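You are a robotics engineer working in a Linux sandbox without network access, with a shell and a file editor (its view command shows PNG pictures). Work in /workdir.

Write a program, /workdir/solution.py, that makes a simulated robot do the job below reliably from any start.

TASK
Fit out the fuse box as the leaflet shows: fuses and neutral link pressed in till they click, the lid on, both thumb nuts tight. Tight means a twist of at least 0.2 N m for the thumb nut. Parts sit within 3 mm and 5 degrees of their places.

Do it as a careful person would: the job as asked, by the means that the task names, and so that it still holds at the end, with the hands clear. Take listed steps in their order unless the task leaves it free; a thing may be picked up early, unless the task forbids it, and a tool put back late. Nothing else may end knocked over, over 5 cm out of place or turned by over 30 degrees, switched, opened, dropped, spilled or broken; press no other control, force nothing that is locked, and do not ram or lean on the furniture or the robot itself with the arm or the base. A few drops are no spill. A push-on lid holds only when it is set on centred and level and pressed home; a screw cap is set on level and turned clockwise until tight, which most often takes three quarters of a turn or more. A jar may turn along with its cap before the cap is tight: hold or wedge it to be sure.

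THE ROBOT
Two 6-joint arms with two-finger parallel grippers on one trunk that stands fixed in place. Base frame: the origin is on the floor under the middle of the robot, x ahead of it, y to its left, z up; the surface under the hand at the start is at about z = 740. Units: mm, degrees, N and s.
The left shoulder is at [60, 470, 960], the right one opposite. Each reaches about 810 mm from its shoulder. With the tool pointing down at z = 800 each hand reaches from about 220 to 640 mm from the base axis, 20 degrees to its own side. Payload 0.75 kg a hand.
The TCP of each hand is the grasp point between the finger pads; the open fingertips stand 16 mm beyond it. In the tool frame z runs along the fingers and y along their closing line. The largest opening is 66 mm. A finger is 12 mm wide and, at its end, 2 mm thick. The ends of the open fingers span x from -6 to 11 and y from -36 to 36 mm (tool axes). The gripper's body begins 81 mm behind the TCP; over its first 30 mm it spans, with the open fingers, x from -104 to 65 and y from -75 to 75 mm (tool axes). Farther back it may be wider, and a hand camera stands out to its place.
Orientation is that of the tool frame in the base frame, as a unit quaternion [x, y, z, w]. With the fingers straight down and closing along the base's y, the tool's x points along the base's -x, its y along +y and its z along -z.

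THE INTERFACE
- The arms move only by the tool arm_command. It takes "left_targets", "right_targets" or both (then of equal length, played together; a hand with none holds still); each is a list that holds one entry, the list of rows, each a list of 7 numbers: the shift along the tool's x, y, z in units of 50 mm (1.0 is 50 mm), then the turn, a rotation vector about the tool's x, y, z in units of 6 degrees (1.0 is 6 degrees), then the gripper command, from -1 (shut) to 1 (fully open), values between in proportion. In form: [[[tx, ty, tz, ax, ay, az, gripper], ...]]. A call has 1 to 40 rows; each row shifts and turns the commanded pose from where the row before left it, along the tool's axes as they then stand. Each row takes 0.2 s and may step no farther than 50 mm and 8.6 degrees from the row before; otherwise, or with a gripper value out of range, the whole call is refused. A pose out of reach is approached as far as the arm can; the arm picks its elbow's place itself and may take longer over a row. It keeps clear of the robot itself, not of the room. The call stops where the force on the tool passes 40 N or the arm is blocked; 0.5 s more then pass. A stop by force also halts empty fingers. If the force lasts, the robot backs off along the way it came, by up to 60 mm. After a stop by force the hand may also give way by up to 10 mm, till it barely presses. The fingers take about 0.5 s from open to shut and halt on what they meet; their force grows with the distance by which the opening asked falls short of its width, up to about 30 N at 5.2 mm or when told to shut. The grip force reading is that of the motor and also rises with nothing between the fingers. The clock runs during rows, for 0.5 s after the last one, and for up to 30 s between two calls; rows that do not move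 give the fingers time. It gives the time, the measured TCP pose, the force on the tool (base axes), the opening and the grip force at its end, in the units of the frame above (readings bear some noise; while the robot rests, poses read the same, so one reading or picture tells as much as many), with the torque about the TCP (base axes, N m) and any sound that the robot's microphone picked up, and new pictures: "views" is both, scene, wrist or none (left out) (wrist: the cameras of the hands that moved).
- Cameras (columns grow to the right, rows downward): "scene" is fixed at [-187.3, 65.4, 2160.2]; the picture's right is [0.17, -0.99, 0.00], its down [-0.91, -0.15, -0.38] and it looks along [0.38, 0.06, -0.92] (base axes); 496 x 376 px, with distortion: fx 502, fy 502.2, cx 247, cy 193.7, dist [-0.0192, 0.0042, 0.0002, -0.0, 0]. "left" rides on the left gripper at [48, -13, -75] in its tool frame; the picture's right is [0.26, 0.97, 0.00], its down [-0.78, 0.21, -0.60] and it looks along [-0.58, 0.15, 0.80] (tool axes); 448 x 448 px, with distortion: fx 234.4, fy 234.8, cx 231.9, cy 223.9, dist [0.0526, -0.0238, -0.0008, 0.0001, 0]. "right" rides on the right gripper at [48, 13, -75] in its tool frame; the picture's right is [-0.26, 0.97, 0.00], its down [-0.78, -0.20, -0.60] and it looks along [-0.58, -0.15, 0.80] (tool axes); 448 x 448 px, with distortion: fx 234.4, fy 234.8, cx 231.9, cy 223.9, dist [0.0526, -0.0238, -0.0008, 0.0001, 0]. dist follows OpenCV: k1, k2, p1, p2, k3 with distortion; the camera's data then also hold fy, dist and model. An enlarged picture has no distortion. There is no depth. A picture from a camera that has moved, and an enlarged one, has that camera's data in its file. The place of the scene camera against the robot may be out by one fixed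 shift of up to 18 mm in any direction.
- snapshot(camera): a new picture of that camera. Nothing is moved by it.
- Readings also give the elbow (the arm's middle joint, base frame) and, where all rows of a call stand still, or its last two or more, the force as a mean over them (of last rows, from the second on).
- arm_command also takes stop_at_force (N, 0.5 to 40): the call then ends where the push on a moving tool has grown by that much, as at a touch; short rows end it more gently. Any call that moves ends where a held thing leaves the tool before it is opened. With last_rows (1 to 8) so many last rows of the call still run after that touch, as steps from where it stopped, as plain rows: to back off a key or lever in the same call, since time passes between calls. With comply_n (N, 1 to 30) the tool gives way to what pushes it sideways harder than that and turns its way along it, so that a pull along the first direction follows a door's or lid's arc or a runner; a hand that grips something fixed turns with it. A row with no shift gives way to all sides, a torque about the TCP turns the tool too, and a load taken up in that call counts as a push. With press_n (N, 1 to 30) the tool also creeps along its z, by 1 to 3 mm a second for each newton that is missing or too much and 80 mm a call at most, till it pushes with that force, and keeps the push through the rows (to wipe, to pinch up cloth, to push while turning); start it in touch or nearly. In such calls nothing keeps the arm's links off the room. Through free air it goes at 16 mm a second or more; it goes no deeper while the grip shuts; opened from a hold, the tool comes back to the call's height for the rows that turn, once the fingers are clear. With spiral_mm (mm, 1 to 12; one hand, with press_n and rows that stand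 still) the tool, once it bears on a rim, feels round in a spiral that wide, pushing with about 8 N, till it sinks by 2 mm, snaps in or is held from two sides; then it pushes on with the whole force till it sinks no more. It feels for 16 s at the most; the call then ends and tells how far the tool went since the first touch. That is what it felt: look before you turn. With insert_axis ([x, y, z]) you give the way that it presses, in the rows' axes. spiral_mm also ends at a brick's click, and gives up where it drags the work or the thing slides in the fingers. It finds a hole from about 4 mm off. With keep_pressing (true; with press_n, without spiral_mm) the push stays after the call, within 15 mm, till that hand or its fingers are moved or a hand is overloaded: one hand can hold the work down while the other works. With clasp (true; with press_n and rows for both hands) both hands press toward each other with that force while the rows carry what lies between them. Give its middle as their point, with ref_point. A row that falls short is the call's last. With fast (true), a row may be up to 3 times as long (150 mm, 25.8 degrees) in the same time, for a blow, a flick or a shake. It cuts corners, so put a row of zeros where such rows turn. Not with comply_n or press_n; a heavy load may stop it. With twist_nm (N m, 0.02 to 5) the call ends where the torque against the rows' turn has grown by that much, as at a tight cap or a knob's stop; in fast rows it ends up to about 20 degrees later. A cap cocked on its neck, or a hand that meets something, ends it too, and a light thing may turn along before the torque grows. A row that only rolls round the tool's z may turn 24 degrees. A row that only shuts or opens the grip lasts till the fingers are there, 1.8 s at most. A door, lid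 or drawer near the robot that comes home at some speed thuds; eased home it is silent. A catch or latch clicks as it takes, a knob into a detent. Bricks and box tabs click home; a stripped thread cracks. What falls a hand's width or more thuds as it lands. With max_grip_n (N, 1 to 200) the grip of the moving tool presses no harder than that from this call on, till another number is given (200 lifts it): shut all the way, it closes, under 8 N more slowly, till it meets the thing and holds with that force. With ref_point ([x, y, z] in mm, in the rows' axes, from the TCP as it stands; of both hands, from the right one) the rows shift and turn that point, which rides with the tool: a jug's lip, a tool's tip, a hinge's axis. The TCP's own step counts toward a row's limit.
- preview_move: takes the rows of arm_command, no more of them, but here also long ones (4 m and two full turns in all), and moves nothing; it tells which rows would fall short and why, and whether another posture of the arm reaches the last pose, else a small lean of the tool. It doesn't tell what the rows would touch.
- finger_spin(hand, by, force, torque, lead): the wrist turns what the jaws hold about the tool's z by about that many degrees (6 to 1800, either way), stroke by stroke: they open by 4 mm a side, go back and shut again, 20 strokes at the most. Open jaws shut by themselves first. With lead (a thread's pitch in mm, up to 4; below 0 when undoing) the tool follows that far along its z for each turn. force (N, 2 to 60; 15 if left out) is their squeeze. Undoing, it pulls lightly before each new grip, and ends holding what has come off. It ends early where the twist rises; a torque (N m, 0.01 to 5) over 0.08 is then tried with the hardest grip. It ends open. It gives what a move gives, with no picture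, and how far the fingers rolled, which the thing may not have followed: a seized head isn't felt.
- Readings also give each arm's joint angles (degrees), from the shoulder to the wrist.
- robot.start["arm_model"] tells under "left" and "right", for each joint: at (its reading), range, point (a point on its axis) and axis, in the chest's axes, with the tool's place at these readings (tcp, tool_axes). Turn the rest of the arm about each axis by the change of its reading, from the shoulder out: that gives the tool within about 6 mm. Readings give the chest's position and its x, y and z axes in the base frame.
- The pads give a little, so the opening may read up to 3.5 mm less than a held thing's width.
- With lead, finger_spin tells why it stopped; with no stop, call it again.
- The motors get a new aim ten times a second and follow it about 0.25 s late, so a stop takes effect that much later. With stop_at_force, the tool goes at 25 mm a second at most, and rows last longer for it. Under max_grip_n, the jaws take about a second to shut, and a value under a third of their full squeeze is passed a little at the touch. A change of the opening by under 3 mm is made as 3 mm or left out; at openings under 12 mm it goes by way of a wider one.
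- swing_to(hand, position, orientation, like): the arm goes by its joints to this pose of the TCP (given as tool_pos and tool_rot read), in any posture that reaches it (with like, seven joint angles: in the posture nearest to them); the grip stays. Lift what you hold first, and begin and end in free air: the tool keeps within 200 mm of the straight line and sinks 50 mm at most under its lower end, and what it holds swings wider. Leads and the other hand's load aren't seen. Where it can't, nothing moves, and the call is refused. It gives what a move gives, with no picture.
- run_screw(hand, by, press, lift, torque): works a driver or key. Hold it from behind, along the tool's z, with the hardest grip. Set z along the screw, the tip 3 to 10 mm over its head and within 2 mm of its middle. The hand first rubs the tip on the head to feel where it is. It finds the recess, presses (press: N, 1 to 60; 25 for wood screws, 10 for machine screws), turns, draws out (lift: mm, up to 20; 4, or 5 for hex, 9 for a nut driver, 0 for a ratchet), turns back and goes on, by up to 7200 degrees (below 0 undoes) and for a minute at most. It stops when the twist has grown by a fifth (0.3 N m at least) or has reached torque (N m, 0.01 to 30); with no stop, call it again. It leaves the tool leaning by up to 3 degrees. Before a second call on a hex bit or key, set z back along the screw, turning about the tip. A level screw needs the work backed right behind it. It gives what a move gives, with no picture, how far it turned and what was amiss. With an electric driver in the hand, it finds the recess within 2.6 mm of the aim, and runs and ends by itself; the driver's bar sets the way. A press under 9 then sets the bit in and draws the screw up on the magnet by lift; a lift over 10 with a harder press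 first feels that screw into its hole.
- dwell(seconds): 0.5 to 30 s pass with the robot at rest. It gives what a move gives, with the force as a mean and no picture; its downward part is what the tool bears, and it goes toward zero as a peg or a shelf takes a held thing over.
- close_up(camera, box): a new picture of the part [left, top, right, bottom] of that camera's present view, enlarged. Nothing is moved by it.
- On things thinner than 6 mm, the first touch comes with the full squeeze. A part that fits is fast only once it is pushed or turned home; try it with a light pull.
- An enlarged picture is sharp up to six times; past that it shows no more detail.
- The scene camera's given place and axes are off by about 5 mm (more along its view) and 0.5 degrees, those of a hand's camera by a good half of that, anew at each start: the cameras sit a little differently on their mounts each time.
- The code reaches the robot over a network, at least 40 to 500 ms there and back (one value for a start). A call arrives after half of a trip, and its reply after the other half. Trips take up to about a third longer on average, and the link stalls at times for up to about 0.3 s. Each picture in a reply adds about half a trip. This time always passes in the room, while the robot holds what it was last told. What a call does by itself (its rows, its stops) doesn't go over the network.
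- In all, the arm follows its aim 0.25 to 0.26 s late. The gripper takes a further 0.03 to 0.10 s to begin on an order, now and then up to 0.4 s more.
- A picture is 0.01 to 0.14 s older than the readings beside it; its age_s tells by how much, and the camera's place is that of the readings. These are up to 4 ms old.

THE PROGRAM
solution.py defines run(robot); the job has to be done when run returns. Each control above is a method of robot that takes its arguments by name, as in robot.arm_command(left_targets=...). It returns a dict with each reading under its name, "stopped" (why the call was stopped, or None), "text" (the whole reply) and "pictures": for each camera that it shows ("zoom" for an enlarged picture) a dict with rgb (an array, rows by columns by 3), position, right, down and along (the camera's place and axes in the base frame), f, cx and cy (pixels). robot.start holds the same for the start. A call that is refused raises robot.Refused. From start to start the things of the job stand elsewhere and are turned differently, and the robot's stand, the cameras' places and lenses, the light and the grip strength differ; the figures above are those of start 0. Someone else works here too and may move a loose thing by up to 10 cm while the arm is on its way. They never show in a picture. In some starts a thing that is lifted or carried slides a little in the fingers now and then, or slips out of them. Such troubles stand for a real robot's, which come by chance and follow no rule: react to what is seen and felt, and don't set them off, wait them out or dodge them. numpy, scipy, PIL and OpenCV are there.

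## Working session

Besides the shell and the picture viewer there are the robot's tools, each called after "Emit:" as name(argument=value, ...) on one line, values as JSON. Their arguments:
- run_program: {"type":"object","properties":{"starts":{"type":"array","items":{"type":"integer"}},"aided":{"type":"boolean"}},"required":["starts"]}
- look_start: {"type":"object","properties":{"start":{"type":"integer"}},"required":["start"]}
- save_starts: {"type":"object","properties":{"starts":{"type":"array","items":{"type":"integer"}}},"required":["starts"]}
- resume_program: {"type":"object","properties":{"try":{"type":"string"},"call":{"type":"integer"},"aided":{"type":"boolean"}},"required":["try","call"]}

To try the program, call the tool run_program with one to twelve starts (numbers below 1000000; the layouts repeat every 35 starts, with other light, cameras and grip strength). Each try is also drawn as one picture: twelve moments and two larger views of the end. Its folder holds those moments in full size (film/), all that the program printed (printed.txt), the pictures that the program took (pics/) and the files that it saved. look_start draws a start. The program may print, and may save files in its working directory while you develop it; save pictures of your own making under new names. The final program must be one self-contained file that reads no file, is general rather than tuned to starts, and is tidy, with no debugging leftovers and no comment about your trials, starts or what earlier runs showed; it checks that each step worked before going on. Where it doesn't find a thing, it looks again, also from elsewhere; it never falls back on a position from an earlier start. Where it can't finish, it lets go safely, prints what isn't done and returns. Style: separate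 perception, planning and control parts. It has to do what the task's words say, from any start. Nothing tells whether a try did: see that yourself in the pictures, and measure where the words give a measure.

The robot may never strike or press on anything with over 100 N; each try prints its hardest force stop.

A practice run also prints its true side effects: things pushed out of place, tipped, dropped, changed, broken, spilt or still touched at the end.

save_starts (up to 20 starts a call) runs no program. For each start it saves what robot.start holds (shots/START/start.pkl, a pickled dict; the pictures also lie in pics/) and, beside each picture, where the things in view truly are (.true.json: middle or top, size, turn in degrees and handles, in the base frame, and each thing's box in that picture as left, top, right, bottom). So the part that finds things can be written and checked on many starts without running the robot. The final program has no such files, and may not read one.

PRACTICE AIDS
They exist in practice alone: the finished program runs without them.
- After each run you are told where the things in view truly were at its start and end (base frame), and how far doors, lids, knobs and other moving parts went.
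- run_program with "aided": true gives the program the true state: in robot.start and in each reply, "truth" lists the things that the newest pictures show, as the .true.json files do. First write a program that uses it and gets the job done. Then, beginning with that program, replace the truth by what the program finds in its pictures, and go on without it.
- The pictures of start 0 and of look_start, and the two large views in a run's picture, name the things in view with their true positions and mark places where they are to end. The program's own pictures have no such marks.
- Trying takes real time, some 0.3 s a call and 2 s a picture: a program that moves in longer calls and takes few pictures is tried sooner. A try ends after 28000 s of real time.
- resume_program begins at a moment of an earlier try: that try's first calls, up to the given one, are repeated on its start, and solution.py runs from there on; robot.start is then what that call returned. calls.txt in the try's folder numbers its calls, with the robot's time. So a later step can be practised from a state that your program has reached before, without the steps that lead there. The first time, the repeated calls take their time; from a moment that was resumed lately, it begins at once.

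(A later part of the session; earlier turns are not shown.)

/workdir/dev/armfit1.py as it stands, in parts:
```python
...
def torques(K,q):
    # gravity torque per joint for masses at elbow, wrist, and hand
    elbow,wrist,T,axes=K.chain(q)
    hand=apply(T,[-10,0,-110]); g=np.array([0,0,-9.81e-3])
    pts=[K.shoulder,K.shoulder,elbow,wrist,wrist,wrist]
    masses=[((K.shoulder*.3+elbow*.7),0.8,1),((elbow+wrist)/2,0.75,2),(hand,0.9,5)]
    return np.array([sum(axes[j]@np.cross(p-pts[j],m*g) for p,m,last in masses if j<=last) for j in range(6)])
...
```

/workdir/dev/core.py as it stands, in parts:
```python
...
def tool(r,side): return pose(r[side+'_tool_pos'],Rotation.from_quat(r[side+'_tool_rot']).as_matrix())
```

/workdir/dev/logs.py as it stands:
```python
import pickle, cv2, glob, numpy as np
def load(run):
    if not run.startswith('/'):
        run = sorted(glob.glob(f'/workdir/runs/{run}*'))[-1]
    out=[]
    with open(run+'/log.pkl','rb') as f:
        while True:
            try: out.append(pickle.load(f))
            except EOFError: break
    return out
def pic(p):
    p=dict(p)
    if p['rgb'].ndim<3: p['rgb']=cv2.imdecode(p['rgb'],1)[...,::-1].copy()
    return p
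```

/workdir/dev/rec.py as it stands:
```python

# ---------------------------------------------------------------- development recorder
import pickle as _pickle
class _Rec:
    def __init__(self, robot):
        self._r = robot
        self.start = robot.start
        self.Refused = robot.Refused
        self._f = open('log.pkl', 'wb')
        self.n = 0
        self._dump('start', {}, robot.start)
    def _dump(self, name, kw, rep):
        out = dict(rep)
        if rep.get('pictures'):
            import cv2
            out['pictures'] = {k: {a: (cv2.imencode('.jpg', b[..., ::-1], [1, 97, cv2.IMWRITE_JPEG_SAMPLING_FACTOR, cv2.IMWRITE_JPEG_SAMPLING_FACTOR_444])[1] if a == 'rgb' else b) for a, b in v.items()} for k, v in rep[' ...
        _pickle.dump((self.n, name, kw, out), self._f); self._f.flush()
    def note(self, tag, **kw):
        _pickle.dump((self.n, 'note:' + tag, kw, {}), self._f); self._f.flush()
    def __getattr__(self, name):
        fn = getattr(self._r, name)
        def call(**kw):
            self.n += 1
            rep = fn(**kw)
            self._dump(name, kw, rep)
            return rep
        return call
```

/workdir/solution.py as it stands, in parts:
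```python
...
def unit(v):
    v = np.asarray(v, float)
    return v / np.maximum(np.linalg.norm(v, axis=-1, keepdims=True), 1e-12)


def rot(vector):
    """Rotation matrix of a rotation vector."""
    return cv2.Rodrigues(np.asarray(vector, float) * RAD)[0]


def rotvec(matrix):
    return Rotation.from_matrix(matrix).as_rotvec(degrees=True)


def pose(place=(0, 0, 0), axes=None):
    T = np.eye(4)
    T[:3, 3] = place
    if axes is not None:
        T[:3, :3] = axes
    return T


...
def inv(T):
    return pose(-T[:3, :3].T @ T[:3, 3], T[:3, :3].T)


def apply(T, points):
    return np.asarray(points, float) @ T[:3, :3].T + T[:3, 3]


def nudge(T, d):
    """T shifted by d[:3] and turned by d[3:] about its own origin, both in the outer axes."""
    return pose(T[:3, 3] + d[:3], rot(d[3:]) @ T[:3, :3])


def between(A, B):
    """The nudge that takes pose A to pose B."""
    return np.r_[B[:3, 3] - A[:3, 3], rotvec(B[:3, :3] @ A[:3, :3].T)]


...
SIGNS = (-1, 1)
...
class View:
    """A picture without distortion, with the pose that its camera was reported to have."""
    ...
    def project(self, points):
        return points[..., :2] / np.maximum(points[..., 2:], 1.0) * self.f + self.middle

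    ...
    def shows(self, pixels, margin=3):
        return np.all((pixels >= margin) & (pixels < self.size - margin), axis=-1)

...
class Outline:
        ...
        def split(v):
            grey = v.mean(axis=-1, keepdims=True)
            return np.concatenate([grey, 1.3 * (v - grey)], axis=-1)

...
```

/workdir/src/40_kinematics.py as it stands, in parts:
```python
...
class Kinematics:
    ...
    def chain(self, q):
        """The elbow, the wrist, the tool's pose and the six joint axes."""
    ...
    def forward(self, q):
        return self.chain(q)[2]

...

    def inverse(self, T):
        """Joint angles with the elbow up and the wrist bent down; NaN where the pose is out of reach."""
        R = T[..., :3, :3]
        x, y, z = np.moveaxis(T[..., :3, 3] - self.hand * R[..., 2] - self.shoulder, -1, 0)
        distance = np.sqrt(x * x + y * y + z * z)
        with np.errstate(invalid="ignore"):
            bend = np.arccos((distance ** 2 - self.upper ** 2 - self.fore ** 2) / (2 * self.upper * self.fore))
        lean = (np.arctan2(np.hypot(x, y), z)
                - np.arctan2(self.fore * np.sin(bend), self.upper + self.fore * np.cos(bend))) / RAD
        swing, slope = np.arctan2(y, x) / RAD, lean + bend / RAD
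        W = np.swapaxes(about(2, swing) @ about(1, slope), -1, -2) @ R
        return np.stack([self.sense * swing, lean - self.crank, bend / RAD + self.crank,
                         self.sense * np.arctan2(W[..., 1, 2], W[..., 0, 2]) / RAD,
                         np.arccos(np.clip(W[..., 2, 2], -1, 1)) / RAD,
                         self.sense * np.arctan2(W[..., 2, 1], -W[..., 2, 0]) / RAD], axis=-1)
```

View /workdir/tmp/a.png

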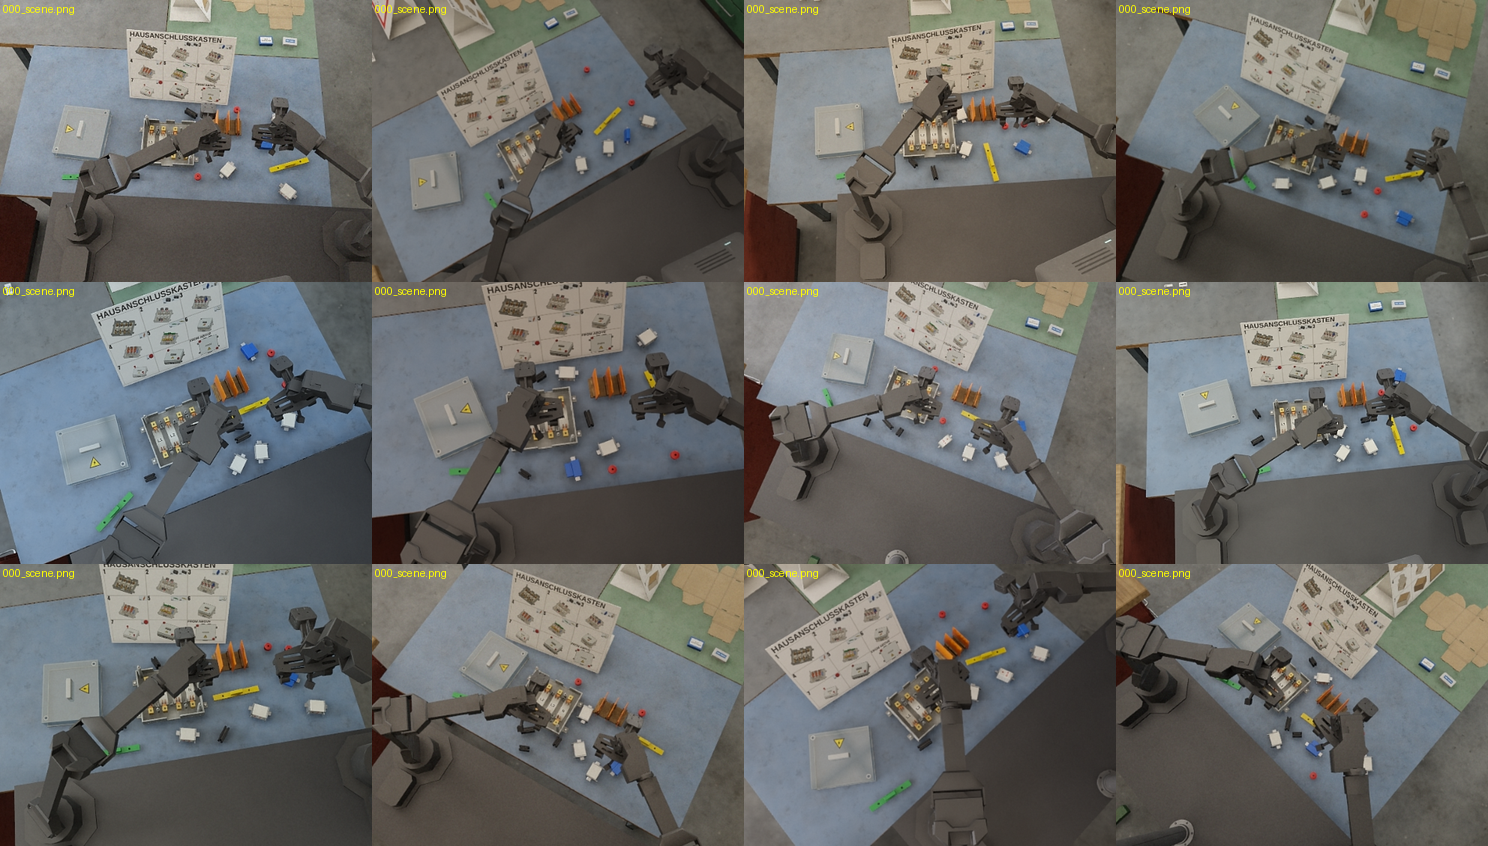

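```bash
cd /workdir
cat > src/60_drive.py <<'EOF'


# =====================================================================================
# Control, first layer: one arm's motors. Postures here are the ones that the motors read.
# =====================================================================================

ROW_SHIFT, ROW_TURN, CALL_ROWS = 50.0, 6.0, 40
FULL_GAP = 66.0


def read_tool(reply, side):
    return pose(reply[side + "_tool_pos"], Rotation.from_quat(reply[side + "_tool_rot"]).as_matrix())


class Drive:
    """Leads the joints through postures. A joint trails its command by an amount that depends on the way
    it turns; that lag is predicted, learnt from each free move and added to the command."""

    def __init__(self, robot, side):
        self.robot, self.side = robot, side
        self.kinematics = Kinematics(robot.start, side)
        self.command, self.jaws = None, 1.0
        self.learnt = np.zeros((2, 6))
        self.take(robot.start)

    def take(self, reply):
        self.reply = reply
        self.tool = read_tool(reply, self.side)
        self.posture = self.kinematics.inverse(self.tool)
        self.gap = reply[self.side + "_finger_gap"]
        self.force = np.array(reply[self.side + "_force"])
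        return reply

    def lag(self, q, way):
        """Command less posture for joints that turn backward (-1), turn forward (1) or rest (0)."""
        weight = self.kinematics.weight(q)
        middle = np.array([0, -0.2, 0, 0, 0, 0]) - weight * (0, 0.11, 0.125, 0.6, 0, 0)
        half = np.array([0.2, 0.16, 0, 0.3, 0.35, 0.4]) + np.abs(weight) * (0, 0.09, 0.13, 0, 0, 0)
        return middle + self.learnt.mean(axis=0) + way * (half + (self.learnt[1] - self.learnt[0]) / 2)

    def anchor(self):
        """Makes the commanded pose known again. The hand has to be in free air."""
        T = self.kinematics.forward(self.posture + self.lag(self.posture, 0))
        self.take(self.robot.swing_to(hand=self.side, position=T[:3, 3].tolist(),
                                      orientation=Rotation.from_matrix(T[:3, :3]).as_quat().tolist()))
        self.command = T

    def send(self, commands, **options):
        """Plays commanded poses, a row each. Tells whether they were played to the end."""
        for first in range(0, len(commands), CALL_ROWS):
            rows, last = [], self.command
            for T in commands[first:first + CALL_ROWS]:
                step = inv(last) @ T
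                rows.append([*(step[:3, 3] / ROW_SHIFT).tolist(), *(rotvec(step[:3, :3]) / ROW_TURN).tolist(), self.jaws])
                last = T
            extra = {k: v for k, v in options.items() if k != "views" or first + CALL_ROWS >= len(commands)}
            reply = self.take(self.robot.arm_command(**{self.side + "_targets": [rows]}, **extra))
            self.command = last
            if reply["stopped"]:
                return False
        return True

    def follow(self, path, free=True, **options):
        """Goes through the postures of a path and comes to rest at the last."""
        path = np.asarray(path)
        steps = np.diff(np.vstack([self.posture, path]), axis=0)
        moved = np.abs(steps).sum(axis=0) > 0.02
        ways = np.sign(steps) * moved
        aims = [q + self.lag(q, way) for q, way in zip(path, ways)]
        aims += [aims[-1], path[-1] + self.lag(path[-1], 0)]
        done = self.send(self.kinematics.forward(np.array(aims)), **options)
        if done and free:
            missed = np.clip(path[-1] - self.posture, -0.4, 0.4)
            for edge, way in enumerate(SIGNS):
                self.learnt[edge] += missed * np.where(ways[-1] == way, 0.7, 0.2) * moved
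        return done
EOF
python3 - <<'EOF'
p='/workdir/src/40_kinematics.py'; s=open(p).read()
s=s.replace('''    def inverse(self, T):''','''    def weight(self, q):
        """Roughly the torque of the arm's own weight on each joint, in N m."""
        elbow, wrist, T, axes = self.chain(q)
        masses = ((0.3 * self.shoulder + 0.7 * elbow, 0.8, 1), ((elbow + wrist) / 2, 0.75, 2),
                  (apply(T, (-10, 0, -110)), 0.9, 5))
        points = np.array([self.shoulder, self.shoulder, elbow, wrist, wrist, wrist])
        return sum(np.cross(axes, place - points)[:, 2] * -0.00981 * mass * (np.arange(6) <= last)
                   for place, mass, last in masses)

    def inverse(self, T):''')
open(p,'w').write(s)
EOF
cat > dev/e4.py <<'EOF'

DOWN=np.diag([-1.,1,-1])
np.set_printoptions(precision=2, suppress=True, linewidth=170)
def run(robot):
    import time; t0=time.time()
    robot=_Rec(robot)
    D={s:Drive(robot,s) for s in ('left','right')}
    def jgo(d,T):
        q=d.kinematics.inverse(T); n=1
        while True:
            P=d.kinematics.forward(np.linspace(d.posture,q,n+1)); e=np.array([between(a,b) for a,b in zip(P,P[1:])])
            if np.linalg.norm(e[:,:3],axis=1).max()<34 and np.linalg.norm(e[:,3:],axis=1).max()<6: break
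            n+=1
        d.follow(np.linspace(d.posture,q,n+1)[1:]); return between(T,d.tool)
    def line(d,T,step):
        e=between(d.tool,T); n=int(max(1,np.ceil(np.linalg.norm(e[:3])/step)))
        d.follow(d.kinematics.inverse(np.array([nudge(d.tool,e*(k+1)/n) for k in range(n)]))); return between(T,d.tool)
    for s,y in (('left',1),('right',-1)):
        D[s].anchor(); jgo(D[s],pose([D[s].tool[0,3],D[s].tool[1,3],1080],DOWN)); print(jgo(D[s],pose([220,760*y,1100],rot([0,0,60*y])@DOWN)))
    v=View(robot.snapshot(camera='scene')['pictures']['scene'])
    pts=np.array([(x,y,740) for x in range(210,741,20) for y in range(-470,771,20)],float)
    px=v.project(apply(inv(v.pose),pts)); px=px[v.shows(px,0)]
    w,h=v.size*0.3*v.f/450
    x0=px[:,0].min()
    while x0<px[:,0].max():
        col=px[(px[:,0]>=x0)&(px[:,0]<x0+w)]; y0=col[:,1].min()
        while y0<col[:,1].max():
            a,b=min(x0,v.size[0]-w),min(y0,v.size[1]-h)
            robot.close_up(camera='scene',box=[int(a),int(b),int(a+w),int(b+h)]); y0+=h-3
        x0+=w-3
    print('survey',time.time()-t0,robot.n)
    rng=np.random.default_rng(0)
    d=D['left']
    for T0 in (pose([420,200,930],DOWN),pose([480,60,930],rot([-15,-20,0])@rot([0,0,130])@DOWN)):
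        print('far',jgo(d,T0)); print('again',line(d,T0,10))
        for size in (8,3,1,1,0.5,3,1,20,1):
            T=nudge(d.tool,np.r_[unit(rng.normal(size=3))*size,rng.normal(size=3)*min(size,3)*0.3])
            print(size,line(d,T,10))
        T=nudge(d.tool,np.r_[0,0,-25,0,0,0]); print('down',line(d,T,5)); 
        print('rest',between(T,read_tool(robot.dwell(seconds=2),'left')),d.learnt.ravel())
        jgo(d,nudge(d.tool,np.r_[0,0,50,0,0,0]))
    print('end',time.time()-t0,robot.n)
EOF
cat src/*.py dev/rec.py dev/e4.py > solution.py; cd dev; python3 -c "
from core import *
exec(open('armfit1.py').read().split('for run in')[0])
K=Kinematics(load('006_start1')[0][3],'left'); q=np.array([40,20,70,20,60,30.]); print(K.weight(q),torques(K,q))"
```

```text
[ 0.    7.66  4.21 -0.18  0.43  0.05] [ 0.    7.66  4.21 -0.18  0.43  0.05]
```

Emit:
run_program(starts=[0,1,2,3,5,8,9,10,12,14,15,18], aided=true)

```text
start 0: the program ran to its end; ended at 83 s after 41 calls; force stops 0; side effects: none; picture: runs/007_start0/film.png
truly, at the start (base frame, mm): wide grommet middle [249.0, 221.0, 753.0], turned 95.0 degrees; narrow grommet middle [536.0, 386.0, 753.0], turned -31.0 degrees; narrow grommet middle [240.0, 114.0, 753.0], turned -75.0 degrees; partition middle [513.0, 58.0, 779.0], turned -90.0 degrees; partition middle [513.0, 13.0, 779.0], turned -90.0 degrees; partition middle [513.0, -29.0, 779.0], turned -90.0 degrees; terminal cover middle [346.0, -277.0, 752.0], turned -4.0 degrees; terminal cover middle [243.0, 390.0, 752.0], turned 118.0 degrees; box lid middle [548.0, 611.0, 778.0], turned -94.0 degrees; blade fuse middle [419.0, -23.0, 754.0], turned -17.0 degrees; blade fuse middle [343.0, 57.0, 754.0], turned -168.0 degrees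; blade fuse middle [315.0, -29.0, 754.0], turned 89.0 degrees; neutral link middle [291.0, -120.0, 751.0], turned 144.0 degrees; thumb nut middle [492.0, -103.0, 750.0], turned 29.0 degrees; thumb nut middle [504.0, -196.0, 750.0], turned -104.0 degrees; leaflet middle [714.0, 134.0, 873.0], turned -91.0 degrees
truly, at the end (base frame, mm): wide grommet middle [249.0, 221.0, 753.0], turned 95.0 degrees; narrow grommet middle [536.0, 386.0, 753.0], turned -31.0 degrees; narrow grommet middle [240.0, 114.0, 753.0], turned -75.0 degrees; partition middle [513.0, 58.0, 779.0], turned -90.0 degrees; partition middle [513.0, 13.0, 779.0], turned -90.0 degrees; partition middle [513.0, -29.0, 779.0], turned -90.0 degrees; terminal cover middle [346.0, -277.0, 752.0], turned -4.0 degrees; terminal cover middle [243.0, 390.0, 752.0], turned 118.0 degrees; box lid middle [548.0, 611.0, 778.0], turned -94.0 degrees; blade fuse middle [419.0, -23.0, 754.0], turned -17.0 degrees; blade fuse middle [343.0, 57.0, 754.0], turned -168.0 degrees; blade fuse middle [315.0, -29.0, 754.0], turned 89.0 degrees; neutral link middle [291.0, -120.0, 751.0], turned 144.0 degrees; thumb nut middle [492.0, -103.0, 750.0], turned 29.0 degrees; thumb nut middle [504.0, -196.0, 750.0], turned -104.0 degrees; leaflet middle [714.0, 134.0, 873.0], turned -91.0 degrees
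[ 0.2   1.1  -1.7  -0.08 -0.31 -0.1 ]
[ 0.4   0.7   0.6  -0.21 -0.14  0.1 ]
survey 29.622554779052734 13
far [ 0.7  -1.1   0.7   0.   -0.34 -0.11]
again [-0.3   0.6   0.2   0.11  0.23 -0.11]
8 [ 2.19  0.29 -0.39 -0.09 -0.09  0.25]
3 [ 0.08 -1.22  0.4  -0.   -0.25 -0.15]
1 [-0.32 -0.02 -1.03  0.11  0.27 -0.25]
1 [-0.36 -0.02  0.11 -0.07  0.2   0.01]
0.5 [-0.48  0.06 -0.28  0.02  0.07  0.08]
3 [ 1.2  -0.8   1.06 -0.15 -0.42  0.14]
1 [-0.56  0.83 -0.76  0.23  0.39  0.13]
20 [ 0.05 -0.7  -1.25  0.02 -0.06  0.18]
1 [-0.7   0.32  0.94 -0.21 -0.13 -0.2 ]
down [ 0.    0.3   0.4   0.22  0.24 -0.  ]
rest [ 0.2   0.2   0.7   0.22  0.24 -0.  ] [ 0.03 -0.16  0.28  0.16  0.09  0.28  0.02 -0.23  0.18 -0.19 -0.32 -0.32]
far [-1.4   2.6   0.7   0.8   0.02 -1.94]
again [ 0.4   0.8  -0.7   0.75 -0.08 -1.94]
8 [ 0.59  0.07  0.17  0.27 -0.66 -1.75]
3 [ 1.61  1.94 -1.44  0.47 -0.52 -1.36]
1 [ 0.17  0.69  0.51  0.34 -0.17 -1.35]
1 [-0.56  0.48 -0.34  0.84 -0.23 -1.35]
0.5 [ 0.39 -0.3  -0.55  0.3  -0.54 -1.4 ]
3 [-0.41  0.57  0.67  0.54 -0.26 -1.27]
1 [-0.43 -0.25 -0.24  0.43  0.06 -0.81]
20 [-0.09 -2.15  0.02 -0.   -0.25 -0.79]
1 [ 0.12  1.07 -1.13  0.47 -0.41 -0.83]
down [ 0.2  -0.2   4.3  -0.02 -0.31 -0.61]
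rest [ 0.4  -0.3   4.5  -0.04 -0.28 -0.45] [ 0.47  0.07  0.05 -0.71 -0.33  1.85  0.45  0.11 -0.18 -1.04 -0.3   2.47]
end 87.2071647644043 41

start 1: the program ran to its end; ended at 64 s after 41 calls; force stops 0; side effects: none; picture: runs/007_start1/film.png
truly, at the start (base frame, mm): wide grommet middle [263.0, 129.0, 753.0], turned 47.0 degrees; narrow grommet middle [276.0, 58.0, 753.0], turned -115.0 degrees; narrow grommet middle [539.0, 79.0, 753.0], turned 137.0 degrees; partition middle [513.0, -91.0, 779.0], turned -90.0 degrees; partition middle [513.0, -136.0, 779.0], turned -90.0 degrees; partition middle [513.0, -179.0, 779.0], turned -90.0 degrees; terminal cover middle [357.0, -250.0, 752.0], turned 74.0 degrees; terminal cover middle [245.0, 411.0, 752.0], turned 66.0 degrees; box lid middle [459.0, 393.0, 778.0], turned -63.0 degrees; blade fuse middle [278.0, 221.0, 754.0], turned -11.0 degrees; blade fuse middle [380.0, -66.0, 754.0], turned -79.0 degrees; blade fuse middle [348.0, -428.0, 754.0], turned 36.0 degrees; neutral link middle [256.0, -300.0, 751.0], turned -110.0 degrees; thumb nut middle [445.0, -223.0, 750.0], turned -9.0 degrees; thumb nut middle [499.0, -258.0, 750.0], turned -149.0 degrees
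truly, at the end (base frame, mm): wide grommet middle [263.0, 129.0, 753.0], turned 47.0 degrees; narrow grommet middle [276.0, 58.0, 753.0], turned -115.0 degrees; narrow grommet middle [539.0, 79.0, 753.0], turned 137.0 degrees; partition middle [513.0, -91.0, 779.0], turned -90.0 degrees; partition middle [513.0, -136.0, 779.0], turned -90.0 degrees; partition middle [513.0, -179.0, 779.0], turned -90.0 degrees; terminal cover middle [357.0, -250.0, 752.0], turned 74.0 degrees; terminal cover middle [245.0, 411.0, 752.0], turned 66.0 degrees; box lid middle [459.0, 393.0, 778.0], turned -63.0 degrees; blade fuse middle [278.0, 221.0, 754.0], turned -11.0 degrees; blade fuse middle [380.0, -66.0, 754.0], turned -79.0 degrees; blade fuse middle [348.0, -428.0, 754.0], turned 36.0 degrees; neutral link middle [256.0, -300.0, 751.0], turned -110.0 degrees; thumb nut middle [445.0, -223.0, 750.0], turned -9.0 degrees; thumb nut middle [499.0, -258.0, 750.0], turned -149.0 degrees; leaflet middle [742.0, 17.0, 873.0], turned -91.0 degrees
[-2.1   0.6  -1.    0.26  0.02  0.1 ]
[ 0.6  -0.1   1.8   0.07  0.36  0.25]
survey 22.598968505859375 13
far [ 0.6  -0.1   0.4   0.    0.23  0.23]
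again [ 1.9  -0.2   0.5   0.   -0.23 -0.11]
8 [-0.41 -0.41 -1.79  0.02  0.25  0.25]
3 [ 0.78 -0.82  0.6   0.11 -0.13 -0.04]
1 [ 0.48 -0.62 -0.83  0.11  0.05 -0.13]
1 [-1.16  0.08  0.11  0.16  0.09  0.02]
0.5 [-0.38 -0.14 -1.38  0.14 -0.05 -0.03]
3 [-1.5   0.5   1.16 -0.03 -0.08  0.14]
1 [ 0.04 -0.07 -0.06  0.12  0.04  0.13]
20 [-0.25  0.4  -2.25 -0.11  0.16 -0.27]
1 [-0.3  -1.08 -0.06  0.02 -0.12 -0.08]
down [0.4 0.2 0.3 0.  0.  0. ]
rest [ 0.3   0.2   0.3   0.   -0.11  0.  ] [-0.02 -0.22  0.29  0.2  -0.04  0.15 -0.09 -0.28  0.21 -0.02 -0.11 -0.54]
far [ 2.9   2.5   0.2   0.68 -0.04 -1.59]
again [ 2.8   2.2  -0.9   0.3  -0.22 -1.37]
8 [-0.31  0.27  0.27  0.58 -0.31 -1.73]
3 [ 0.31  3.24 -0.34  0.66 -0.04 -1.13]
1 [ 0.47 -0.41 -0.59  0.26 -0.01 -1.28]
1 [-0.86  0.58 -0.64  0.57 -0.22 -1.3 ]
0.5 [-0.81 -0.8  -0.75  0.39 -0.3  -1.21]
3 [-1.31 -0.13  1.67  0.17 -0.3  -0.99]
1 [ 1.77  0.35  0.36  0.3   0.02 -0.41]
20 [ 0.41 -1.65  3.62  0.04 -0.44 -0.81]
1 [ 0.92 -0.63  0.17  0.05 -0.3  -0.55]
down [ 0.    0.7  -2.    0.3  -0.05 -0.2 ]
rest [-0.3   0.9  -2.    0.3  -0.05 -0.2 ] [ 0.5  -0.27  0.7  -0.66 -0.61  1.66  0.54 -0.47  0.39 -0.8  -0.33  2.04]
end 73.83513402938843 41

start 2: the program ran to its end; ended at 74 s after 45 calls; force stops 0; side effects: none; picture: runs/007_start2/film.png
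truly, at the start (base frame, mm): wide grommet middle [252.0, 244.0, 753.0], turned -163.0 degrees; narrow grommet middle [248.0, 61.0, 753.0], turned 96.0 degrees; narrow grommet middle [517.0, 357.0, 753.0], turned 175.0 degrees; partition middle [513.0, 8.0, 779.0], turned -90.0 degrees; partition middle [513.0, -37.0, 779.0], turned -90.0 degrees; partition middle [513.0, -79.0, 779.0], turned -90.0 degrees; terminal cover middle [463.0, -305.0, 752.0], turned -35.0 degrees; terminal cover middle [266.0, 476.0, 752.0], turned 61.0 degrees; box lid middle [552.0, 580.0, 778.0], turned 95.0 degrees; blade fuse middle [327.0, -13.0, 754.0], turned -33.0 degrees; blade fuse middle [417.0, -41.0, 754.0], turned -3.0 degrees; blade fuse middle [517.0, -169.0, 754.0], turned 82.0 degrees; neutral link middle [332.0, -228.0, 751.0], turned -84.0 degrees; thumb nut middle [251.0, 151.0, 750.0], turned 5.0 degrees; thumb nut middle [634.0, -179.0, 750.0], turned -176.0 degrees; leaflet middle [718.0, 87.0, 873.0], turned -95.0 degrees
truly, at the end (base frame, mm): wide grommet middle [252.0, 244.0, 753.0], turned -163.0 degrees; narrow grommet middle [248.0, 61.0, 753.0], turned 96.0 degrees; narrow grommet middle [517.0, 357.0, 753.0], turned 175.0 degrees; partition middle [513.0, 8.0, 779.0], turned -90.0 degrees; partition middle [513.0, -37.0, 779.0], turned -90.0 degrees; partition middle [513.0, -79.0, 779.0], turned -90.0 degrees; terminal cover middle [463.0, -305.0, 752.0], turned -35.0 degrees; terminal cover middle [266.0, 476.0, 752.0], turned 61.0 degrees; box lid middle [552.0, 580.0, 778.0], turned 95.0 degrees; blade fuse middle [327.0, -13.0, 754.0], turned -33.0 degrees; blade fuse middle [417.0, -41.0, 754.0], turned -3.0 degrees; blade fuse middle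 [517.0, -169.0, 754.0], turned 82.0 degrees; neutral link middle [332.0, -228.0, 751.0], turned -84.0 degrees; thumb nut middle [251.0, 151.0, 750.0], turned 5.0 degrees; thumb nut middle [634.0, -179.0, 750.0], turned -176.0 degrees; leaflet middle [718.0, 87.0, 873.0], turned -95.0 degrees
[ 0.2   1.8  -2.6  -0.07  0.36 -0.25]
[-0.1   0.5  -0.8  -0.02 -0.26  0.41]
survey 29.50338578224182 17
far [-0.3  -2.2   2.8  -0.46 -0.23  0.11]
again [-0.5   1.6  -0.2   0.34  0.34  0.11]
8 [ 1.29  0.09  2.01 -0.09 -0.32  0.02]
3 [ 0.28  0.78 -1.    0.11  0.1  -0.16]
1 [ 0.08 -0.42 -0.33 -0.01  0.16 -0.14]
1 [-0.86  0.28 -0.09  0.05  0.2  -0.1 ]
0.5 [-0.38  0.16 -0.68  0.14 -0.05 -0.03]
3 [-0.8  -1.3   0.46 -0.14 -0.19 -0.09]
1 [-0.46  0.63 -0.66  0.    0.38  0.12]
20 [ 0.55  1.4  -0.55 -0.09 -0.06  0.07]
1 [-0.5  -0.08  0.74  0.02 -0.12 -0.08]
down [ 0.4  -0.4  -1.1  -0.12  0.11 -0.  ]
rest [ 0.4 -0.4 -0.9  0.   0.   0. ] [ 0.11  0.08 -0.24  0.06  0.2   0.45 -0.06  0.09 -0.16 -0.12 -0.03 -0.15]
far [-0.1   1.3  -0.8   0.73  0.2  -1.82]
again [ 0.    1.7  -0.8   0.53  0.15 -1.64]
8 [-1.31 -0.83 -0.93  0.63 -0.16 -1.64]
3 [ 0.71  1.74  0.66  0.52 -0.26 -1.07]
1 [ 0.87  0.29 -0.89  0.53 -0.27 -1.3 ]
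1 [-0.76  0.58  0.36  0.47 -0.28 -1.04]
0.5 [ 1.19 -0.3  -0.15  0.41 -0.31 -0.84]
3 [-1.21  0.37  0.47  0.23 -0.2  -0.99]
1 [-0.13 -1.15 -2.04  0.02 -0.09 -0.61]
20 [-1.59 -1.85  1.02  0.08 -0.07 -0.69]
1 [ 0.32 -0.13  0.87  0.06 -0.16 -0.77]
down [-1.2   0.7   1.5   0.21 -0.15 -0.62]
rest [-1.    0.5   1.9   0.12 -0.1  -0.65] [ 0.38  0.11  0.07 -0.99 -0.5   1.99  0.24  0.26 -0.3  -0.67 -0.27  2.55]
end 84.74924898147583 45

start 3: the program ran to its end; ended at 77 s after 42 calls; force stops 0; side effects: none; picture: runs/007_start3/film.png
truly, at the start (base frame, mm): wide grommet middle [558.0, 153.0, 753.0], turned 112.0 degrees; narrow grommet middle [429.0, 426.0, 753.0], turned -120.0 degrees; narrow grommet middle [268.0, 274.0, 753.0], turned -110.0 degrees; partition middle [513.0, 58.0, 779.0], turned -90.0 degrees; partition middle [513.0, 13.0, 779.0], turned -90.0 degrees; partition middle [513.0, -29.0, 779.0], turned -90.0 degrees; terminal cover middle [429.0, -40.0, 752.0], turned -82.0 degrees; terminal cover middle [321.0, 489.0, 752.0], turned 85.0 degrees; box lid middle [545.0, 621.0, 778.0], turned 99.0 degrees; blade fuse middle [315.0, 71.0, 754.0], turned -86.0 degrees; blade fuse middle [632.0, -60.0, 754.0], turned -70.0 degrees; blade fuse middle [325.0, -70.0, 754.0], turned -109.0 degrees; neutral link middle [524.0, -113.0, 751.0], turned -139.0 degrees; thumb nut middle [517.0, -202.0, 750.0], turned -177.0 degrees; thumb nut middle [461.0, -218.0, 750.0], turned -139.0 degrees; leaflet middle [702.0, 251.0, 873.0], turned -89.0 degrees
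truly, at the end (base frame, mm): wide grommet middle [558.0, 153.0, 753.0], turned 112.0 degrees; narrow grommet middle [429.0, 426.0, 753.0], turned -120.0 degrees; narrow grommet middle [268.0, 274.0, 753.0], turned -110.0 degrees; partition middle [513.0, 58.0, 779.0], turned -90.0 degrees; partition middle [513.0, 13.0, 779.0], turned -90.0 degrees; partition middle [513.0, -29.0, 779.0], turned -90.0 degrees; terminal cover middle [429.0, -40.0, 752.0], turned -82.0 degrees; terminal cover middle [321.0, 489.0, 752.0], turned 85.0 degrees; box lid middle [545.0, 621.0, 778.0], turned 99.0 degrees; blade fuse middle [315.0, 71.0, 754.0], turned -86.0 degrees; blade fuse middle [632.0, -60.0, 754.0], turned -70.0 degrees; blade fuse middle [325.0, -70.0, 754.0], turned -109.0 degrees; neutral link middle [524.0, -113.0, 751.0], turned -139.0 degrees; thumb nut middle [517.0, -202.0, 750.0], turned -177.0 degrees; thumb nut middle [461.0, -218.0, 750.0], turned -139.0 degrees; leaflet middle [702.0, 251.0, 873.0], turned -89.0 degrees
[-0.6   0.    0.   -0.21  0.14 -0.16]
[-0.9   0.4  -0.8  -0.24  0.27  0.25]
survey 27.40468978881836 14
far [-1.1  -2.1  -0.6  -0.23  0.    0.11]
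again [ 1.1   0.3   0.1  -0.11 -0.23 -0.34]
8 [ 0.19  0.69 -1.29  0.13  0.02 -0.21]
3 [ 0.08  0.58 -2.2   0.11  0.11  0.07]
1 [ 0.28  0.08 -0.13 -0.01  0.05  0.32]
1 [ 0.34  0.28  0.21  0.05 -0.03 -0.1 ]
0.5 [-1.18  0.06 -0.98  0.25  0.07 -0.03]
3 [-0.2  -0.8   1.36 -0.15 -0.19  0.14]
1 [-0.76  0.83 -0.56  0.23  0.5   0.13]
20 [ 0.75 -0.8   0.85 -0.09 -0.06 -0.39]
1 [-0.1  -0.48 -0.16 -0.1  -0.01 -0.2 ]
down [-0.6   0.2   0.7  -0.    0.    0.23]
rest [-0.4   0.1   0.9   0.   -0.11  0.11] [ 0.01 -0.14 -0.22  0.16  0.22  0.43 -0.06 -0.01 -0.15 -0.03 -0.21 -0.19]
far [ 0.9   2.2   0.3   0.66 -0.15 -1.68]
again [ 0.1   3.   -2.1   0.77 -0.06 -1.41]
8 [-1.61 -0.83 -0.83  0.63 -0.03 -1.92]
3 [ 2.11 -0.26  1.86  0.13 -0.36 -1.34]
1 [ 1.27  0.39 -0.29  0.41 -0.32 -1.42]
1 [-0.36 -1.12  0.36  0.28 -0.36 -1.54]
0.5 [-0.01  0.4   0.75  0.31 -0.28 -1.38]
3 [ 0.39 -1.33  0.87  0.2  -0.46 -0.95]
1 [ 0.47 -0.35 -0.94  0.51 -0.25 -0.76]
20 [-3.39 -0.05 -1.98  0.39  0.15 -0.93]
1 [-0.08  0.77  1.07  0.31 -0.26 -0.39]
down [-0.6   0.1  -2.6   0.22  0.25 -0.78]
rest [-0.1   0.   -2.1   0.1   0.31 -0.71] [ 0.42 -0.13 -0.35 -0.82 -0.26  2.    0.23  0.07 -0.08 -1.01 -0.33  2.6 ]
end 87.41370511054993 42

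start 5: the program crashed; ended at 1 s after 1 calls; force stops 0; side effects: none; picture: runs/007_start5/film.png
truly, at the start (base frame, mm): wide grommet middle [465.0, -128.0, 753.0], turned -160.0 degrees; narrow grommet middle [414.0, 266.0, 753.0], turned 162.0 degrees; narrow grommet middle [429.0, -76.0, 753.0], turned -163.0 degrees; partition middle [563.0, -91.0, 779.0], turned -90.0 degrees; partition middle [563.0, -136.0, 779.0], turned -90.0 degrees; partition middle [563.0, -179.0, 779.0], turned -90.0 degrees; terminal cover middle [433.0, -268.0, 752.0], turned 107.0 degrees; terminal cover middle [330.0, 326.0, 752.0], turned -171.0 degrees; box lid middle [551.0, 490.0, 778.0], turned 161.0 degrees; blade fuse middle [336.0, -411.0, 754.0], turned -47.0 degrees; blade fuse middle [326.0, -197.0, 754.0], turned -121.0 degrees; blade fuse middle [315.0, -64.0, 754.0], turned 69.0 degrees; neutral link middle [329.0, -298.0, 764.0], turned -122.0 degrees; thumb nut middle [695.0, -321.0, 750.0], turned 95.0 degrees; thumb nut middle [451.0, -404.0, 750.0], turned -42.0 degrees; leaflet middle [729.0, 100.0, 873.0], turned -87.0 degrees
truly, at the end (base frame, mm): wide grommet middle [465.0, -128.0, 753.0], turned -160.0 degrees; narrow grommet middle [414.0, 266.0, 753.0], turned 162.0 degrees; narrow grommet middle [429.0, -76.0, 753.0], turned -163.0 degrees; partition middle [563.0, -91.0, 779.0], turned -90.0 degrees; partition middle [563.0, -136.0, 779.0], turned -90.0 degrees; partition middle [563.0, -179.0, 779.0], turned -90.0 degrees; terminal cover middle [433.0, -268.0, 752.0], turned 107.0 degrees; terminal cover middle [330.0, 326.0, 752.0], turned -171.0 degrees; box lid middle [551.0, 490.0, 778.0], turned 161.0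 degrees; blade fuse middle [336.0, -411.0, 754.0], turned -47.0 degrees; blade fuse middle [326.0, -197.0, 754.0], turned -121.0 degrees; blade fuse middle [315.0, -64.0, 754.0], turned 69.0 degrees; neutral link middle [329.0, -298.0, 764.0], turned -122.0 degrees; thumb nut middle [695.0, -321.0, 750.0], turned 95.0 degrees; thumb nut middle [451.0, -404.0, 750.0], turned -42.0 degrees; leaflet middle [729.0, 100.0, 873.0], turned -87.0 degrees
  r = _umath_linalg.det(a, signature=signature)
Traceback (most recent call last):
  File "solution.py", line 716, in run
    D[s].anchor(); jgo(D[s],pose([D[s].tool[0,3],D[s].tool[1,3],1080],DOWN)); print(jgo(D[s],pose([220,760*y,1100],rot([0,0,60*y])@DOWN)))
                   ~~~^^^^^^^^^^^^^^^^^^^^^^^^^^^^^^^^^^^^^^^^^^^^^^^^^^^^^^
  File "solution.py", line 708, in jgo
    P=d.kinematics.forward(np.linspace(d.posture,q,n+1)); e=np.array([between(a,b) for a,b in zip(P,P[1:])])
                                                                      ~~~~~~~^^^^^
  File "solution.py", line 63, in between
    return np.r_[B[:3, 3] - A[:3, 3], rotvec(B[:3, :3] @ A[:3, :3].T)]
                                      ~~~~~~^^^^^^^^^^^^^^^^^^^^^^^^^
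  File "solution.py", line 29, in rotvec
    return Rotation.from_matrix(matrix).as_rotvec(degrees=True)
           ~~~~~~~~~~~~~~~~~~~~^^^^^^^^
  File "scipy/spatial/transform/_rotation.pyx", line 1159, in scipy.spatial.transform._rotation.Rotation.from_matrix
numpy.linalg.LinAlgError: SVD did not converge

start 8: the program ran to its end; ended at 78 s after 46 calls; force stops 0; side effects: none; picture: runs/007_start8/film.png
truly, at the start (base frame, mm): wide grommet middle [325.0, -53.0, 753.0], turned -84.0 degrees; narrow grommet middle [314.0, 299.0, 753.0], turned -89.0 degrees; narrow grommet middle [367.0, -53.0, 753.0], turned -112.0 degrees; partition middle [513.0, -42.0, 779.0], turned -90.0 degrees; partition middle [513.0, -87.0, 779.0], turned -90.0 degrees; partition middle [513.0, -129.0, 779.0], turned -90.0 degrees; terminal cover middle [416.0, -119.0, 752.0], turned -88.0 degrees; terminal cover middle [252.0, 451.0, 752.0], turned -64.0 degrees; box lid middle [473.0, 448.0, 778.0], turned -95.0 degrees; blade fuse middle [249.0, 3.0, 754.0], turned -139.0 degrees; blade fuse middle [319.0, -231.0, 754.0], turned 57.0 degrees; blade fuse middle [254.0, -94.0, 754.0], turned 71.0 degrees; neutral link middle [618.0, -210.0, 751.0], turned -79.0 degrees; thumb nut middle [579.0, -279.0, 750.0], turned 91.0 degrees; thumb nut middle [448.0, -277.0, 750.0], turned -80.0 degrees
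truly, at the end (base frame, mm): wide grommet middle [325.0, -53.0, 753.0], turned -84.0 degrees; narrow grommet middle [314.0, 299.0, 753.0], turned -89.0 degrees; narrow grommet middle [367.0, -53.0, 753.0], turned -112.0 degrees; partition middle [513.0, -42.0, 779.0], turned -90.0 degrees; partition middle [513.0, -87.0, 779.0], turned -90.0 degrees; partition middle [513.0, -129.0, 779.0], turned -90.0 degrees; terminal cover middle [416.0, -119.0, 752.0], turned -88.0 degrees; terminal cover middle [252.0, 451.0, 752.0], turned -64.0 degrees; box lid middle [473.0, 448.0, 778.0], turned -95.0 degrees; blade fuse middle [249.0, 3.0, 754.0], turned -139.0 degrees; blade fuse middle [319.0, -231.0, 754.0], turned 57.0 degrees; blade fuse middle [254.0, -94.0, 754.0], turned 71.0 degrees; neutral link middle [618.0, -210.0, 751.0], turned -79.0 degrees; thumb nut middle [579.0, -279.0, 750.0], turned 91.0 degrees; thumb nut middle [448.0, -277.0, 750.0], turned -80.0 degrees; leaflet middle [756.0, 67.0, 873.0], turned -90.0 degrees
[ 0.4   0.4  -1.2   0.02 -0.26 -0.16]
[ 0.4  -3.   -1.3  -0.45  0.13  0.25]
survey 30.269643545150757 18
far [-0.6  -1.8   1.3  -0.11 -0.23 -0.11]
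again [-0.5   0.5  -1.3   0.11  0.23 -0.11]
8 [-0.91  1.49 -1.69  0.25  0.14  0.25]
3 [ 0.28 -0.12  0.3  -0.    0.1  -0.04]
1 [ 1.38 -0.42  0.37 -0.01 -0.07 -0.02]
1 [ 0.04 -0.12  0.11 -0.18  0.09 -0.22]
0.5 [-0.18  0.16 -0.18  0.14 -0.05 -0.03]
3 [-0.4   0.9   0.26 -0.03  0.27  0.14]
1 [-0.56  0.13  0.54  0.24 -0.19  0.12]
20 [-0.65 -0.5   1.85 -0.09 -0.18 -0.16]
1 [ 0.3  -0.38 -0.96 -0.32 -0.02 -0.2 ]
down [-0.7   0.1  -1.6   0.22  0.24  0.11]
rest [-0.5  -0.1  -1.1   0.22  0.24  0.11] [ 0.05 -0.04 -0.07  0.11  0.21  0.36 -0.06 -0.   -0.1  -0.22 -0.14 -0.3 ]
far [-0.4   1.5  -0.6   0.9  -0.03 -1.92]
again [ 0.    0.7  -0.6   0.58 -0.13 -1.86]
8 [-0.71  0.37  2.67  0.23 -0.35 -1.48]
3 [ 0.51  2.34 -0.04  0.89 -0.21 -1.38]
1 [ 0.47 -0.11  0.21  0.5  -0.4  -1.44]
1 [-0.26 -0.62 -0.44  0.25 -0.05 -1.28]
0.5 [ 0.19  1.1   0.35  0.3  -0.11 -0.99]
3 [-0.51  0.67 -0.53  0.31 -0.39 -1.21]
1 [-0.43 -0.05 -0.94  0.19 -0.21 -0.98]
20 [ 0.71  0.45  0.82  0.32 -0.32 -0.62]
1 [ 0.92 -0.23 -0.63  0.29 -0.17 -0.63]
down [-1.7   0.1   0.3   0.44  0.13 -0.83]
rest [-1.2   0.2   0.8   0.48 -0.02 -0.8 ] [ 0.46  0.09  0.19 -1.03 -0.53  1.91  0.41  0.09 -0.28 -0.83 -0.37  2.45]
end 84.48823261260986 46

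start 9: the program ran to its end; ended at 74 s after 43 calls; force stops 0; side effects: none; picture: runs/007_start9/film.png
truly, at the start (base frame, mm): wide grommet middle [407.0, 95.0, 753.0], turned 9.0 degrees; narrow grommet middle [572.0, 236.0, 753.0], turned -62.0 degrees; narrow grommet middle [253.0, 324.0, 753.0], turned -130.0 degrees; partition middle [513.0, 58.0, 779.0], turned -90.0 degrees; partition middle [513.0, 13.0, 779.0], turned -90.0 degrees; partition middle [513.0, -29.0, 779.0], turned -90.0 degrees; terminal cover middle [469.0, -147.0, 752.0], turned -166.0 degrees; terminal cover middle [284.0, 484.0, 752.0], turned -95.0 degrees; box lid middle [463.0, 532.0, 778.0], turned 17.0 degrees; blade fuse middle [306.0, 49.0, 754.0], turned -167.0 degrees; blade fuse middle [567.0, 147.0, 754.0], turned -9.0 degrees; blade fuse middle [669.0, -144.0, 754.0], turned -152.0 degrees; neutral link middle [249.0, 169.0, 751.0], turned 96.0 degrees; thumb nut middle [231.0, 44.0, 750.0], turned 161.0 degrees; thumb nut middle [252.0, -164.0, 750.0], turned 170.0 degrees; leaflet middle [722.0, 157.0, 873.0], turned -88.0 degrees
truly, at the end (base frame, mm): wide grommet middle [407.0, 95.0, 753.0], turned 9.0 degrees; narrow grommet middle [572.0, 236.0, 753.0], turned -62.0 degrees; narrow grommet middle [253.0, 324.0, 753.0], turned -130.0 degrees; partition middle [513.0, 58.0, 779.0], turned -90.0 degrees; partition middle [513.0, 13.0, 779.0], turned -90.0 degrees; partition middle [513.0, -29.0, 779.0], turned -90.0 degrees; terminal cover middle [469.0, -147.0, 752.0], turned -166.0 degrees; terminal cover middle [284.0, 484.0, 752.0], turned -95.0 degrees; box lid middle [463.0, 532.0, 778.0], turned 17.0 degrees; blade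 fuse middle [306.0, 49.0, 754.0], turned -167.0 degrees; blade fuse middle [567.0, 147.0, 754.0], turned -9.0 degrees; blade fuse middle [669.0, -144.0, 754.0], turned -152.0 degrees; neutral link middle [249.0, 169.0, 751.0], turned 96.0 degrees; thumb nut middle [231.0, 44.0, 750.0], turned 161.0 degrees; thumb nut middle [252.0, -164.0, 750.0], turned 170.0 degrees; leaflet middle [722.0, 157.0, 873.0], turned -88.0 degrees
[-1.7  -1.5  -1.2  -0.43  0.28  0.1 ]
[-1.9  -0.8   0.5  -0.18  0.37  0.41]
survey 27.290539503097534 15
far [-0.3  -0.8   0.   -0.34  0.    0.11]
again [ 0.2   0.6   0.2   0.23 -0.23 -0.23]
8 [-0.31 -1.71  0.11 -0.21 -0.21 -0.33]
3 [ 1.58 -0.92  0.5  -0.12 -0.35 -0.05]
1 [ 0.28 -0.72  0.17 -0.01  0.17  0.21]
1 [-1.76  0.48  0.21  0.27  0.32  0.25]
0.5 [ 0.02  0.26 -0.58  0.03  0.07 -0.26]
3 [-0.6  -0.1   1.76 -0.27 -0.08  0.26]
1 [-0.26 -0.47 -1.26  0.23  0.04  0.13]
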